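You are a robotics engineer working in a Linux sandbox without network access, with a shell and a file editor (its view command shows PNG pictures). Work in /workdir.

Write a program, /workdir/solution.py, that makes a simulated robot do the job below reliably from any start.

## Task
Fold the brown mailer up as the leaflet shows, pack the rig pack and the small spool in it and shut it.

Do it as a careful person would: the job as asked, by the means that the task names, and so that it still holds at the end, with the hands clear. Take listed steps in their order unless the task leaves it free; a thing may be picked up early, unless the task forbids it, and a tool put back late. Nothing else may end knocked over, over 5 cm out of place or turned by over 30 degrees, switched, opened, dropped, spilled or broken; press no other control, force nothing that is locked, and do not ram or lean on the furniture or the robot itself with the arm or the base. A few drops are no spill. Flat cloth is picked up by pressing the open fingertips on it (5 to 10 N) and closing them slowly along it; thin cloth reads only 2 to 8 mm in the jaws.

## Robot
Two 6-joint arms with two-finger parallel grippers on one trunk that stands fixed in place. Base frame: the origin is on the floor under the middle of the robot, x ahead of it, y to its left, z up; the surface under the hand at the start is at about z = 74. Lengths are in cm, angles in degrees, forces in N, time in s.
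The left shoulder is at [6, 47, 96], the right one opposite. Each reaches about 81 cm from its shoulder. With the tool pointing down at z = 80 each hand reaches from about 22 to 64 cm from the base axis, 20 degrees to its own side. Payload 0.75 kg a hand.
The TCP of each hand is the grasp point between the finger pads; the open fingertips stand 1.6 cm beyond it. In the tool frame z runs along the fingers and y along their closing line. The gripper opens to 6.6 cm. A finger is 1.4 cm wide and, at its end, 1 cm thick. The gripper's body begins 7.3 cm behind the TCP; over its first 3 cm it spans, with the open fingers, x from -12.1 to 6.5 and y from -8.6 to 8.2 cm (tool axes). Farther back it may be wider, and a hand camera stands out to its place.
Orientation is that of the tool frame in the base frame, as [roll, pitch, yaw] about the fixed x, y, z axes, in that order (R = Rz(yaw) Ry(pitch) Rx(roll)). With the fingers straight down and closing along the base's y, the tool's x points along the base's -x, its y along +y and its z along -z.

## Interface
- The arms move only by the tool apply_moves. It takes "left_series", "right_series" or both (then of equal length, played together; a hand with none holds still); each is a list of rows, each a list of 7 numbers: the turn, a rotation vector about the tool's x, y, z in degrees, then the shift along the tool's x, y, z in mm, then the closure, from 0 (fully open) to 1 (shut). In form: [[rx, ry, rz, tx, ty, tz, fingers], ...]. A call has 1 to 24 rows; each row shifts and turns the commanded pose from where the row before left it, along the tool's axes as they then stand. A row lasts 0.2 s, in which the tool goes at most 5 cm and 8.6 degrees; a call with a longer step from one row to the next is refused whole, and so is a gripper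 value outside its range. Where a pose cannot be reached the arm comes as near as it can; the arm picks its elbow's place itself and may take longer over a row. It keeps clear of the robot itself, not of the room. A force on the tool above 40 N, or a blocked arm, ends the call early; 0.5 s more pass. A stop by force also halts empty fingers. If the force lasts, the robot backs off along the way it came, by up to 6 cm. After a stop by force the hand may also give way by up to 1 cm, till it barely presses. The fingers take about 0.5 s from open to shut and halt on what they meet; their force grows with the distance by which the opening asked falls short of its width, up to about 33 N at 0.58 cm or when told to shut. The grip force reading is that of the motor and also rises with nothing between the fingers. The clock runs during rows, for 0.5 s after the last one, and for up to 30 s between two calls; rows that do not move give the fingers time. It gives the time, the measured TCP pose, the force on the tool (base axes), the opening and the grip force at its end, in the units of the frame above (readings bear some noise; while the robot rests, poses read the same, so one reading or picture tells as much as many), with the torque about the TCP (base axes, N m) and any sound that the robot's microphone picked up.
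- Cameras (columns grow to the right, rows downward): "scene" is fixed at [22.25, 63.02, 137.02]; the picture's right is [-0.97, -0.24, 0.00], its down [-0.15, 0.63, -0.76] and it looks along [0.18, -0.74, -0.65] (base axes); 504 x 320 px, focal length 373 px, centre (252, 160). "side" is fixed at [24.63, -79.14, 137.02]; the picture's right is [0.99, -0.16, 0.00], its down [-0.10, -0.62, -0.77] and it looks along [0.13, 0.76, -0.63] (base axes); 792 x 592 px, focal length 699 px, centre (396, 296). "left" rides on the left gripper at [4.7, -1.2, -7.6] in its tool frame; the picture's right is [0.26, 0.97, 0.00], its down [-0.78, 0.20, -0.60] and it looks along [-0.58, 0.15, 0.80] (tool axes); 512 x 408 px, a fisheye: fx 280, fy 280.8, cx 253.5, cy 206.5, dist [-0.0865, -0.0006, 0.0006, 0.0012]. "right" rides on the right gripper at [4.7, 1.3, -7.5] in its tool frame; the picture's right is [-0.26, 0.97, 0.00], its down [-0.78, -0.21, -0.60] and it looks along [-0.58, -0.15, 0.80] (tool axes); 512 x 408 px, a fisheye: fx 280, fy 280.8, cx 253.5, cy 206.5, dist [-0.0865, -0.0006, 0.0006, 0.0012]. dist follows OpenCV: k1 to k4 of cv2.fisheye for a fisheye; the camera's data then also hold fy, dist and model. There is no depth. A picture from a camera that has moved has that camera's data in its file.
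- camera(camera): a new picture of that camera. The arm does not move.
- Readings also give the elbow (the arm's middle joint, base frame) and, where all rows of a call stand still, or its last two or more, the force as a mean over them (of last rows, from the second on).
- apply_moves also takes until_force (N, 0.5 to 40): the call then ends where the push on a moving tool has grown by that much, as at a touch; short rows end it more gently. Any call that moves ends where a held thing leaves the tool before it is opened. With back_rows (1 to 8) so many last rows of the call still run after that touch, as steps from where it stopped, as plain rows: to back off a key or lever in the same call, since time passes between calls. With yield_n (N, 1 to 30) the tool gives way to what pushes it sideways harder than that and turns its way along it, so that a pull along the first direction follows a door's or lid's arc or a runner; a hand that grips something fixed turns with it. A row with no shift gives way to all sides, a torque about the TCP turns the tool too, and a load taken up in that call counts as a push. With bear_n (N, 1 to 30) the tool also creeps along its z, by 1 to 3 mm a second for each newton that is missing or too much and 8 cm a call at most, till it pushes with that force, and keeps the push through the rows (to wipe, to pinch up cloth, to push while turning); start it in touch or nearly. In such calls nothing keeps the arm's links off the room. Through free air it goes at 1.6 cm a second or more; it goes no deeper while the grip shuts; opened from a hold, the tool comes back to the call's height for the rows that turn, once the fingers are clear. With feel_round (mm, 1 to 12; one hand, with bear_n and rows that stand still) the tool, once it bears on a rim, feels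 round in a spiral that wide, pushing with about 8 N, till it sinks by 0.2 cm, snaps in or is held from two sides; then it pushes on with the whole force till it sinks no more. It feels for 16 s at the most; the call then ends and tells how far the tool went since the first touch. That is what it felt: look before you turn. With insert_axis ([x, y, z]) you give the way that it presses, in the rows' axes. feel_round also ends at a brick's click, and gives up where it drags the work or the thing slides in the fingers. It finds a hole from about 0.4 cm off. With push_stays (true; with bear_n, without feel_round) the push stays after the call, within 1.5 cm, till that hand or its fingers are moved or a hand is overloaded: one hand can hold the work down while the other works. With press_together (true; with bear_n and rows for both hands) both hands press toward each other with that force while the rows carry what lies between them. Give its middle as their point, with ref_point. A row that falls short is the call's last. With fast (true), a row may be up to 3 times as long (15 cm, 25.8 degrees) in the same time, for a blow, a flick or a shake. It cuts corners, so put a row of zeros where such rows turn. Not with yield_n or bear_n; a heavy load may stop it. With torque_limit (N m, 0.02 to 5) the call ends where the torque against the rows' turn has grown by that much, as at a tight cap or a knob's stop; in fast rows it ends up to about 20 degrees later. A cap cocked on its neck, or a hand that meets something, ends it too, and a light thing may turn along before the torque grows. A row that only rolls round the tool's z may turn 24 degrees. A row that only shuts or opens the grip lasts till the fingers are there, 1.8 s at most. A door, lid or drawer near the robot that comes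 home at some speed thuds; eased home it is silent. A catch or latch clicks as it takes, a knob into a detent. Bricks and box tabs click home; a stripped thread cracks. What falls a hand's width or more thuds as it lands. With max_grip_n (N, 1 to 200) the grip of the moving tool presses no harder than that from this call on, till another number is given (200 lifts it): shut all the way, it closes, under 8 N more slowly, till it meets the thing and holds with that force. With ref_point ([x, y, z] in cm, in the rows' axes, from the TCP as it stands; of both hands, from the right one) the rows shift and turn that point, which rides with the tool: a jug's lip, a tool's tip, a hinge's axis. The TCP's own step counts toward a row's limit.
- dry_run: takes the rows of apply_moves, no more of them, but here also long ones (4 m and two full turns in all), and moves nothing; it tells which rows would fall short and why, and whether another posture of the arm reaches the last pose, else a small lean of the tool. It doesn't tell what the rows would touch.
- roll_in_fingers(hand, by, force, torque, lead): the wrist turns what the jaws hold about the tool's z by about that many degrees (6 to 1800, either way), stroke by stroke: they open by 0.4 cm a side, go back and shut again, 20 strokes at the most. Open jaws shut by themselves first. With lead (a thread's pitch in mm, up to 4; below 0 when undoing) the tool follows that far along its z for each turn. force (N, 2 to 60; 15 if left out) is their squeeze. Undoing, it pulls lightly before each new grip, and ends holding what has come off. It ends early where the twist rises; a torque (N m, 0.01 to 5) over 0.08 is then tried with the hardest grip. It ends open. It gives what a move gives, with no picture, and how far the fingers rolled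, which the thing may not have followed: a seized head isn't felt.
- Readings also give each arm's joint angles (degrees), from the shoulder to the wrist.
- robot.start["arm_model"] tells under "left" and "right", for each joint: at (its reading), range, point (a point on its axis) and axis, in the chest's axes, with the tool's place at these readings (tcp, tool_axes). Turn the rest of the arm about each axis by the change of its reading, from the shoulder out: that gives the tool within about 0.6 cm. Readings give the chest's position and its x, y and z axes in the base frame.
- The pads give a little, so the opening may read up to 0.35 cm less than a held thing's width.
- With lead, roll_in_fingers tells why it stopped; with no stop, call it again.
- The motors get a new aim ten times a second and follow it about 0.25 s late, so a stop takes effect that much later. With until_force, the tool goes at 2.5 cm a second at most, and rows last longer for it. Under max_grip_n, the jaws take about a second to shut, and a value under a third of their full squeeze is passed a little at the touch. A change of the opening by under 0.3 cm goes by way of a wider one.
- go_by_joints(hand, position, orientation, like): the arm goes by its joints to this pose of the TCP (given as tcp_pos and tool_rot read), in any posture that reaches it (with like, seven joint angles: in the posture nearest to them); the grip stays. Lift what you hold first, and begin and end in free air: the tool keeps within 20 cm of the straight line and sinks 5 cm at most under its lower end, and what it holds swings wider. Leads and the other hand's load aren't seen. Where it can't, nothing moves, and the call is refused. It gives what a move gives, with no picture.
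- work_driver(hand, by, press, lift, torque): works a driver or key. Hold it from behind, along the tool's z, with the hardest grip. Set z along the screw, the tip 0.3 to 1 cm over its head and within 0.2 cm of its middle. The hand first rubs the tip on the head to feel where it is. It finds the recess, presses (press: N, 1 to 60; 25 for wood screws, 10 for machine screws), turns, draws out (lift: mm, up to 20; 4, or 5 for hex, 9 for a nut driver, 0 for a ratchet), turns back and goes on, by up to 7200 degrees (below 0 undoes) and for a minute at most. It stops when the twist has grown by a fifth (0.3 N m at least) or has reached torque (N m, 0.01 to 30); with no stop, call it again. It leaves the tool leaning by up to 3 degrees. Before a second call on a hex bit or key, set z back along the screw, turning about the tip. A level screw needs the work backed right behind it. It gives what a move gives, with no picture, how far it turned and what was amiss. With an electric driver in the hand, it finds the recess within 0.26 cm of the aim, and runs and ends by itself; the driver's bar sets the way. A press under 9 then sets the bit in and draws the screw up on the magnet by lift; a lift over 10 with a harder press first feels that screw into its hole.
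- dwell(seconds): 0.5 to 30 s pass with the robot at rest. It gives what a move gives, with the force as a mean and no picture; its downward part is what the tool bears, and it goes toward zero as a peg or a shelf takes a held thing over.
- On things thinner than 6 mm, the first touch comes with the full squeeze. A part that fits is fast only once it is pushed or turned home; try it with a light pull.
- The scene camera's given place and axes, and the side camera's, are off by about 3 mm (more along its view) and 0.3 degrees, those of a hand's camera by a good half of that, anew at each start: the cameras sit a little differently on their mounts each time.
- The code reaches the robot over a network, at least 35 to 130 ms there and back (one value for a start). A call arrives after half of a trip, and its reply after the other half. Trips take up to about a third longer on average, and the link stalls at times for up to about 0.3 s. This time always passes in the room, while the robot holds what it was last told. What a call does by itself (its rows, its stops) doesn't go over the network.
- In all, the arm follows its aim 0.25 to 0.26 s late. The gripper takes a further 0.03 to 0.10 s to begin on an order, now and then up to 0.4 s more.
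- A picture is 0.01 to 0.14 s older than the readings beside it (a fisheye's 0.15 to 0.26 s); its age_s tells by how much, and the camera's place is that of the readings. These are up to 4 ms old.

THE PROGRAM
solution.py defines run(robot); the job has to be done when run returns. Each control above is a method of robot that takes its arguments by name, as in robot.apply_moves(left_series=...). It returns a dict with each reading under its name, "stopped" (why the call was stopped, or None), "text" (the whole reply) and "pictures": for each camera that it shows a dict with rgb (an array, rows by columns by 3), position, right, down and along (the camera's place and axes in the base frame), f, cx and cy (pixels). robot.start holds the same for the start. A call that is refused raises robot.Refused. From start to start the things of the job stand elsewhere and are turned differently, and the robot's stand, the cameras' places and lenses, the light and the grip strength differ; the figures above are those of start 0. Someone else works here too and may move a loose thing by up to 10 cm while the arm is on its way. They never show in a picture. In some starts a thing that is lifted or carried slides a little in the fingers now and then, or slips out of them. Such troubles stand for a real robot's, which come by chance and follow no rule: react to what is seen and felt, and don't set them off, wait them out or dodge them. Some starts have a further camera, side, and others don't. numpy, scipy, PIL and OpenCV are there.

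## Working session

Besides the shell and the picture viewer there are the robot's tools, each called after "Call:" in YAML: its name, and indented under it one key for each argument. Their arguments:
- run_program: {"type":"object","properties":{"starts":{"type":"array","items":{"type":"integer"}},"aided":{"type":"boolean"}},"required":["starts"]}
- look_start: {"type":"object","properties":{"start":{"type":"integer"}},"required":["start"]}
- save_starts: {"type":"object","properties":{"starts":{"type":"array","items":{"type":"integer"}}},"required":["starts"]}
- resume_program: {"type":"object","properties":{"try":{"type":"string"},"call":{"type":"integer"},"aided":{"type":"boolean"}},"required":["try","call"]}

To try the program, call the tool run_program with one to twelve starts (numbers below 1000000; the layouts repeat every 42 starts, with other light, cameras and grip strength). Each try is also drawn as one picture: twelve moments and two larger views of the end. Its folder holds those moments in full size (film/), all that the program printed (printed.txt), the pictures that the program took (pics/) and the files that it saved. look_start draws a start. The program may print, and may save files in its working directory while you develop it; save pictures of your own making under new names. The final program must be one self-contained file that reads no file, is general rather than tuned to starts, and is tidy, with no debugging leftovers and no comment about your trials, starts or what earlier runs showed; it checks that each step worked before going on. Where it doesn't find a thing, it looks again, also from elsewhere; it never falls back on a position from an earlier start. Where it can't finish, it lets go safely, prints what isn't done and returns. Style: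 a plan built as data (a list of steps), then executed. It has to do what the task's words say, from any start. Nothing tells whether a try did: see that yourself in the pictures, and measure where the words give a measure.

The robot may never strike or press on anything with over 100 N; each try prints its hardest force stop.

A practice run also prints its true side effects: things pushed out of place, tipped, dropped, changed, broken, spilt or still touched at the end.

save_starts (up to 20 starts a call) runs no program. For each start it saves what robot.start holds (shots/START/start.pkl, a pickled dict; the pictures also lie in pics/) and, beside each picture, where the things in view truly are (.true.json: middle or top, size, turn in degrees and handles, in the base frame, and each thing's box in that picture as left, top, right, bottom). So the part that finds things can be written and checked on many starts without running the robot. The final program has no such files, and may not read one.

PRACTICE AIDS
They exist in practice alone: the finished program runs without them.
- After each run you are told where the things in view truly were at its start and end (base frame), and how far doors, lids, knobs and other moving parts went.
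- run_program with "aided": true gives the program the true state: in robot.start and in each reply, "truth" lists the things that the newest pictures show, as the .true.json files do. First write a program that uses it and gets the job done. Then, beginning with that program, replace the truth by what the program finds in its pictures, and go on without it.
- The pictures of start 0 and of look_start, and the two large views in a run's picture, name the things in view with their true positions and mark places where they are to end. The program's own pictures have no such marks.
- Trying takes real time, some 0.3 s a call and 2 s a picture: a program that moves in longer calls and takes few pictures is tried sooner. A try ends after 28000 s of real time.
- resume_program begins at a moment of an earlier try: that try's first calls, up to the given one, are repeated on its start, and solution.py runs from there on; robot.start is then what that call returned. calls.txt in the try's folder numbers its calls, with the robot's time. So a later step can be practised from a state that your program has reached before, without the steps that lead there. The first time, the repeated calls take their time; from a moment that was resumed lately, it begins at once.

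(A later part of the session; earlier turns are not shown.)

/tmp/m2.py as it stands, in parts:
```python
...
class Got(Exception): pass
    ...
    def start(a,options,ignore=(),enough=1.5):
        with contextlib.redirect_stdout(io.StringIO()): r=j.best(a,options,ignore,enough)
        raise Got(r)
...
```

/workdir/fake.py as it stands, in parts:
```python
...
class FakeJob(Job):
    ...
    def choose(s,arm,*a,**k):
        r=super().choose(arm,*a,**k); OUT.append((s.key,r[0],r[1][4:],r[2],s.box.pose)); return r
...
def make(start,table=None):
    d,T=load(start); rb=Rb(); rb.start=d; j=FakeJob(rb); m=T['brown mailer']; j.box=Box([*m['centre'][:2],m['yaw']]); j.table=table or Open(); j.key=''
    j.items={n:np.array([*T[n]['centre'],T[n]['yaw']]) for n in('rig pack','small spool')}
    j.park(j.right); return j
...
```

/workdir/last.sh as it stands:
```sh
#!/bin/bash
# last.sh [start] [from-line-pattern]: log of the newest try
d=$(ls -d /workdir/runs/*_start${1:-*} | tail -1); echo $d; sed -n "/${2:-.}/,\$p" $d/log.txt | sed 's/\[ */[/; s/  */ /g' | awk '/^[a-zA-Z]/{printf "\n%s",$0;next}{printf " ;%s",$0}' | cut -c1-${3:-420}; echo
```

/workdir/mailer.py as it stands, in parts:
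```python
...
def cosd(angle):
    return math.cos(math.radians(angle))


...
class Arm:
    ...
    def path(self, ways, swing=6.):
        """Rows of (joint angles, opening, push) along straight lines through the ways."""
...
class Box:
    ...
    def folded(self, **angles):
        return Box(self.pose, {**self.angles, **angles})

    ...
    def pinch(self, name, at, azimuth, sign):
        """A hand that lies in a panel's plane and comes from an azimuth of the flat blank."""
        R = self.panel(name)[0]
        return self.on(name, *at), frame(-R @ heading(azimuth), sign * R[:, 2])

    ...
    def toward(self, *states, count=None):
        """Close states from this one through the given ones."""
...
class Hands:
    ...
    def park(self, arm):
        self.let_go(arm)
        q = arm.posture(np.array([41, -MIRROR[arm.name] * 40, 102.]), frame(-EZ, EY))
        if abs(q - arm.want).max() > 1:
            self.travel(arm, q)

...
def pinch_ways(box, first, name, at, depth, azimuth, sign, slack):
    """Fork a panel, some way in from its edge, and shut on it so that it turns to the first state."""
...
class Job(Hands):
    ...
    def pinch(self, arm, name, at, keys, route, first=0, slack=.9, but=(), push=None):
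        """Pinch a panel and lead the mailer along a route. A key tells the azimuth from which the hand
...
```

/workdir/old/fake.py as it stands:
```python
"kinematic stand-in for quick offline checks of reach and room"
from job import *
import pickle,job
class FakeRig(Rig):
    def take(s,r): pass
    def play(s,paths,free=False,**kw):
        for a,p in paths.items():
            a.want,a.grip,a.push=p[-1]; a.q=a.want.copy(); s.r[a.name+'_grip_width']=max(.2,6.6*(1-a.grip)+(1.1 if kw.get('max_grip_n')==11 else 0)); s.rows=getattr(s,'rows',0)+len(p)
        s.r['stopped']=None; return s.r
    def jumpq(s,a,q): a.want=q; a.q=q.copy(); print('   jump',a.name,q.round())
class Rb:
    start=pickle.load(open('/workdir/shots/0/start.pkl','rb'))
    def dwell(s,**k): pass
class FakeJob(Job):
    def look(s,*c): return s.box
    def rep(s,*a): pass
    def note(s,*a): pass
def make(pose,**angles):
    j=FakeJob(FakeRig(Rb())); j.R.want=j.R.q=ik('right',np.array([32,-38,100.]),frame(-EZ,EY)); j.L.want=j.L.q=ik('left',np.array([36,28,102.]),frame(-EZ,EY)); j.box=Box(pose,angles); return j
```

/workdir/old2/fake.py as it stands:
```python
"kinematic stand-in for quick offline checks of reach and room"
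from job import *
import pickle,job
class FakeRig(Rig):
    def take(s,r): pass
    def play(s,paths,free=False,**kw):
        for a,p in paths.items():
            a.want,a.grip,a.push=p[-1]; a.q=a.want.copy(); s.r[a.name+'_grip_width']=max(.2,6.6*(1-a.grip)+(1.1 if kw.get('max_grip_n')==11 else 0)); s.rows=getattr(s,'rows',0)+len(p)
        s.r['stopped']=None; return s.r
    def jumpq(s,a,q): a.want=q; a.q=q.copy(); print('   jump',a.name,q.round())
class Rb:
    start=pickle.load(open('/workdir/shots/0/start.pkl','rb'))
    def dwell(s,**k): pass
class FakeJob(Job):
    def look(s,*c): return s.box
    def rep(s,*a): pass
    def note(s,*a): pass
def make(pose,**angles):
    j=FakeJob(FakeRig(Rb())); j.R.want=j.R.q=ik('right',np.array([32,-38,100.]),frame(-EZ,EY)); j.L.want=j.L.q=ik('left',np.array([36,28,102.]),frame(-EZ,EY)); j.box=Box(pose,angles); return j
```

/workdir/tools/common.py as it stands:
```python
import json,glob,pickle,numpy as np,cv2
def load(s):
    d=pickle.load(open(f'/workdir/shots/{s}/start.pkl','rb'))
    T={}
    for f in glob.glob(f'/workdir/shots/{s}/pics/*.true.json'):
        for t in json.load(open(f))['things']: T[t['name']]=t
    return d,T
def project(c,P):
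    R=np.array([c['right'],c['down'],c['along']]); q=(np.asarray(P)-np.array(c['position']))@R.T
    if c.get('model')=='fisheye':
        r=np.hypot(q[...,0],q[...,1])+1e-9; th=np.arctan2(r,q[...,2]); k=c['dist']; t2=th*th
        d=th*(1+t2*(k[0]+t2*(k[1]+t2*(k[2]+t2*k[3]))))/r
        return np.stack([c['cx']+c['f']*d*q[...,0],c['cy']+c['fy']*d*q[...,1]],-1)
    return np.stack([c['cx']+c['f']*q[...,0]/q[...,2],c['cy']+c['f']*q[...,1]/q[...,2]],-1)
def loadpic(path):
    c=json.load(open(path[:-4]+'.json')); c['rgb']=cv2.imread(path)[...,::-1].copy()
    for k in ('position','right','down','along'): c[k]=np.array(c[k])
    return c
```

View /tmp/m.png

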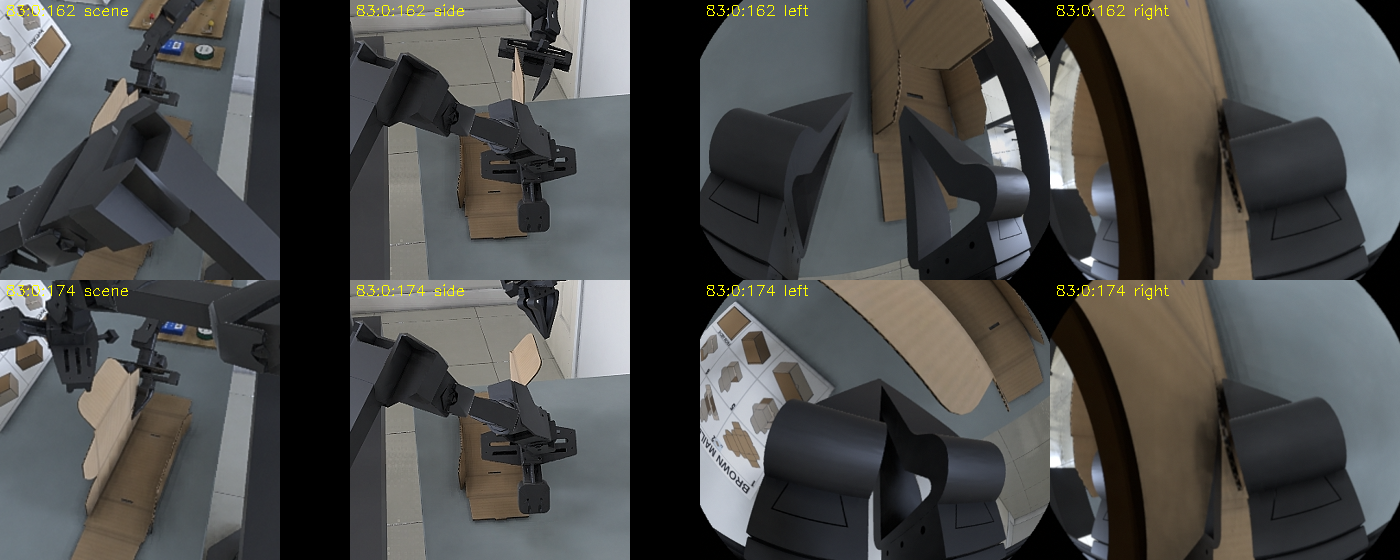

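```bash
cd /workdir && export OMP_NUM_THREADS=1 && python - <<'E'
import sys; sys.path.insert(0,'/workdir')
from fake import *
tables=pickle.load(open('/workdir/ck/tables.pkl','rb'))
j=make(0,tables[0]); j.park(j.left)
for pose in ((36.2,15.7,-96),(37,16.5,-93),(38,17,-95),(35,17,-106),(35,14,-96),(34,15,-100)):
    j.box=Box(pose,dict(front=86,back=74)); out=[]
    for slope in (26,30,33,36,40,44):
      for sign in (1,-1):
        def plan(azimuth, depth, sign):
            at=(7.2,8.6); start=j.box; states=[start]+start.toward(start.folded(back=90))
            return (*pinch_ways(j.box,start,'back',np.array(at),depth,azimuth,sign,1.5),[Way(*s.pinch('back',at,azimuth,sign),box=s) for s in states[::3]+states[-1:]])
        r=j.choose(j.right,plan,[(slope,6/cosd(slope),sign)],['back','back_earR','lid','wingR']); out.append('%d%+d:%.1f%s'%(slope,sign,r[0],r[1][4:6]))
    print(pose,' '.join(out))
E
for s in 21 5 0 11; do ./last.sh $s "." 200 | awk '/^hold_lid|^pack/{exit} {print}' | grep -v "^survey\|^$" | sed 's/ c[0-9]* ;//; s/ *; @[0-9]* /|/g' | cut -c1-130; done
```

```text
(36.2, 15.7, -96) 26+1:1.2ta 26-1:-2.5ta 30+1:1.5jo 30-1:-1.4ta 33+1:1.5jo 33-1:-0.7ta 36+1:1.5jo 36-1:0.0ta 40+1:0.8ma 40-1:1.0ta 44+1:0.6ma 44-1:1.5jo
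(37, 16.5, -93) 26+1:1.2ta 26-1:-2.5ta 30+1:1.3jo 30-1:-1.4ta 33+1:1.3jo 33-1:-0.7ta 36+1:1.3jo 36-1:0.0ta 40+1:0.8ma 40-1:1.0ta 44+1:0.6ma 44-1:1.0jo
(38, 17, -95) 26+1:1.2ta 26-1:-2.5ta 30+1:1.2jo 30-1:-1.4ta 33+1:1.2jo 33-1:-0.7ta 36+1:1.2jo 36-1:0.0ta 40+1:0.8ma 40-1:1.0ta 44+1:0.6ma 44-1:0.8jo
(35, 17, -106) 26+1:1.2ta 26-1:-2.5ta 30+1:1.5jo 30-1:-1.4ta 33+1:1.5jo 33-1:-0.7ta 36+1:1.0jo 36-1:0.0ta 40+1:0.4jo 40-1:0.4jo 44+1:0.4jo 44-1:0.4jo
(35, 14, -96) 26+1:1.2ta 26-1:-2.5ta 30+1:1.5jo 30-1:-1.4ta 33+1:1.5jo 33-1:-0.7ta 36+1:1.5jo 36-1:0.0ta 40+1:0.8ma 40-1:1.0ta 44+1:0.6ma 44-1:1.5jo
(34, 15, -100) 26+1:1.2ta 26-1:-2.5ta 30+1:1.5jo 30-1:-1.4ta 33+1:1.5jo 33-1:-0.7ta 36+1:1.5jo 36-1:0.0ta 40+1:0.8ma 40-1:1.0ta 44+1:0.6ma 44-1:1.5jo
/workdir/runs/083_start21
drag 3,180|34.2,15.9,-98|35.1,17.6,-98 
ratchet back_earL 180,0  ; stop 48 row 2 (left hand): left the tool|beL=22 
ratchet back_earL 180,0|35.4,16.7,-98 beL=45 
carry 180,2.2,-1 0.6 table|35.9,19.0,-82 
ratchet front 0,0|front=8 
ratchet front 0,0|36.8,19.0,-82 front=18 
ratchet front 0,0|37.7,19.0,-81 front=28 
ratchet front 0,0|front=38 
crease_front 11.5,45,180  ; 19,180,0 0.6 other|front=90 feL=-25 feR=-25 
raise_back 158,2.2,-1 0.4 table|36.1,16.1,-97 back=75 beL=1 <beL-7>
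hold_back 36,7.42,1|<beL-8>|front=87 back=90 feL=-22 
recline 270,180|36.6,15.9,-98 lid=-48 wR=16 
fold_ear back_earL 35,40,330|beL=86 feL=-25 
fold_ear front_earL 15,38,270|36.3,15.7,-96 front=78 feL=76 
fold_ear front_earL 15,38,270|front=84|front=78 feL=82 
right_front 150|36.7,15.8,-98 front=90 
close_left -0.4,180,8  ; click|37.3,15.4,-98 front=87 beL=90 feL=89 oL=90 tL=80 iL=99 <tL-6>
seat L -0.4,180,8|<feL-6 tL-7 iL+5>|tL=94 iL=85 <iL-6>
tip_up -1,180,7|37.5,15.7,-95 beL=92 <feL-6 tL+6 iL-7>
fold_ear back_earR 35,25,210|32.4,12.7,-90 beL=90 tip=10 TILT10 <feL-6 iL-6>|back=93 beR=89 TILT10 <feL-8 iL-6>
fold_ear front_earR 15,38,270|beR=85 TILT10 <feL-10 iL-6>|beR=89 feR=85 TILT10 <feL-11 iL-6 beR-7>
close_right -0.4,180,14|beR=82 TILT10 <feL-12 iL-6> ; click|31.4,9.4,-94 beR=90 feR=89 oR=90 tR=80 iR=99 tip=0 <feL-10 feR-6>
seat R -0.4,180,14|<feL-10 feR-6>|lid=-45 tR=94 iR=86 <feL-10 feR-6 iR+8 tR-8>
/workdir/runs/083_start5
ratchet back_earL 180,0|36.9,16.1,-69|37.4,15.1,-69 beL=23 
ratchet back_earL 180,0|beL=40 
carry 180,2.2,-1 0.3 table|35.6,18.6,-83 beL=43 
ratchet front 0,0|front=14 
ratchet front 0,0|36.8,18.5,-82 front=25 
ratchet front 0,0|front=35 
crease_front 11.5,35,180  ; 14,180,0 0.1 stand|front=89 feL=-18 feR=-18 
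raise_back 158,2.2,-1 0.2 table|37.0,16.3,-88 back=75 beL=-1 
hold_back 30,6.93,1|back=90 
recline 235,180|<front-10>|lid=-47 feL=-12 wR=34 <front-13>
fold_ear back_earL 35,40,330|front=75 feL=-5|front=79 beL=89 feL=-18 feR=-15 <beL-6>
fold_ear front_earL 15,38,180 0.7 stand|front=87 beL=82 feR=-18 <[0.4 0.1 1.2]>|front=78 beL=89 feL=79 
fold_ear front_earL 15,38,180|feL=90 
right_front 60|front=89 
close_left -1.1,180,8  ; click|37.5,16.0,-87 oL=90 tL=80 iL=99 TILT1 
seat L -0.4,180,8|tL=93 iL=87 <tL+15 iL-19>
tip_up -1,180,7|37.8,16.3,-85 wR=23 <tL+17 iL-22>
fold_ear back_earR 35,25,210|32.0,12.9,-90 lid=-41 tip=10 TILT9 <beL+5 tL+15 iL-22>|lid=-45 beR=86 TILT10 <beL+6 tL+14 iL-22>
fold_ear front_earR 15,38,270|beR=83 wR=20 TILT10 <beL+7 tL+15 iL-21>|front=86 beL=96 beR=86 feR=87 TILT10 <tL+15 iL-21>
close_right -0.4,180,14|beL=89 beR=83 lift=4 TILT9 <beL+7 tL+13 iL-22> ; click|31.3,10.1,-93 beR=89 oR=90 tR=79 iR=100 lift=0 tip=
seat R -0.4,180,14|beL=96 <iR+6 tL+13 iL-21>|tR=93 iR=86 <tL+12 iL-21>
/workdir/runs/083_start0
drag 3,180|35.8,3.6,-72|36.0,11.8,-79 
drag -1,180|35.7,17.9,-86 
ratchet back_earL 180,0|beL=23 
ratchet back_earL 180,0|36.1,17.3,-86 beL=40 
ratchet front 0,0|front=14 
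ratchet front 0,0|37.1,17.1,-86 front=18 
ratchet front 0,0|38.0,17.0,-86 front=28 
crease_front 11.5,35,180  ; 4,30,15|front=87 feL=-11 feR=-11 
carry 180,2.2,-1 0.2 table|38.5,17.2,-87 <front-7>|36.1,18.8,-82 feR=-7 <front-11 feL+5>
raise_back 144,2.2,1 0.2 table|<front-10 feL+5>|36.6,15.4,-95 back=75 beL=-1 
hold_back 44,8.34,-1|feR=-10|back=90 
recline 235,210|37.1,15.8,-94 tuck=-42 <lid-10 tuck+42> ; RESCUE
recline 235,210|tuck=-55 
recline 235,210|feL=-6|tuck=-58 <front-7>
recline 235,210|<front-5>|tuck=-64 <front-6>
recline 235,210|36.7,15.8,-92 tuck=-59 <front-6>
recline 235,210|36.9,15.9,-94 <front-7 feR+5>|<front-8 feR+5>
FAILED closing the left side
end call 237 t=368 real=819/742
/workdir/runs/083_start11
drag 3,180|41.2,15.7,-96|36.7,18.0,-95 
ratchet back_earL 180,0|36.9,17.5,-96 beL=23 
ratchet back_earL 180,0|37.0,16.9,-97 beL=40 
carry 180,2.2,-1 0.3 table|35.5,18.7,-83 beL=43 
ratchet front 0,0 
ratchet front 0,0|36.9,18.5,-83 front=4 
ratchet front 0,0|front=14 
ratchet front 0,0|38.7,18.6,-83 front=25 
crease_front 11.5,45,180  ; 4,180,15|front=87 feL=-13 feR=-13 
raise_back 158,2.2,-1 0.3 table ; stop 150 row 6 (left hand): left the tool|37.3,14.9,-90 back=75 beL=-2 
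raise_back 152,2.2,-1 
hold_back 30,6.93,1|back=90 
recline 270,180|lid=-78 wR=37 
fold_ear back_earL 35,40,330|beL=88 
fold_ear front_earL 15,38,180|beL=85|front=78 beL=88 feL=80 
fold_ear front_earL 15,38,180|feL=90 
right_front 60|front=87 
close_left -0.4,180,8  ; click|37.0,14.8,-88 oL=90 tL=78 iL=101 <tL-7 iL+9>
seat L -0.4,180,8|<tL-9 iL+11>|tL=92 iL=87 
tip_up -1,0,7|36.6,14.5,-80 lid=-47 wR=17 <feL+5 iL+5> ; -1,0,7|<feL+5 beL+5 iL+6>
fold_ear back_earR 35,40,240|31.8,13.1,-90 tip=10 TILT10 <feL+7 beL+6 iL+6>|lid=-50 beR=87 TILT10 <feL+8 beL+7 iL+7 beR-6>
fold_ear front_earR 15,38,270|lid=-47 beR=81 TILT10 <feL+9 beL+7 iL+7>|beR=87 feL=99 feR=78 TILT10 <beL+7 iL+7 beR-7>
fold_ear front_earR 15,38,270|TILT10 <beL+8 iL+8 beR-7>|feR=90 TILT10 <beL+8 iL+8 beR-8>
close_right -0.4,180,14|beR=79 feL=89 TILT9 <feL+12 beL+9 iL+8> ; click|31.4,10.2,-93 beR=89 oR=90 tR=81 iR=99 tip=0 <feL+16 beL+1
seat R -0.4,180,14|<feL+17 beL+12 iL+13 beR-5 tR-11 iR+9> ; RESCUE|tR=92 iR=87 <beR-6 tR-10 iR+9>
```

```bash
cd /workdir && ls && wc -l parts/*.py && cat build.sh && cat solution.py
```

```text
__pycache__
build.sh
ck
fake.py
harness.py
last.sh
mailer.py
old
old2
parts
pics
runs
scan.py
shots
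solution.py
start0
tools
view
   346 parts/1_base.py
   193 parts/2_model.py
   499 parts/3_eyes.py
   229 parts/4_moves.py
   650 parts/5_job.py
   133 parts/7_plan.py
  2050 total
#!/bin/bash
cd /workdir; cat parts/[0-9]_*.py > mailer.py
import sys; sys.path.insert(0,'/workdir')
from harness import *
def run(robot):
    for st in PLAN: st.rounds=min(st.rounds,3)
    PLAN[-1].rounds=2
    go(robot,truth='rescue',trace=['clasp_lid','fold_wing','reopen','tuck_in','press_lid'])
```

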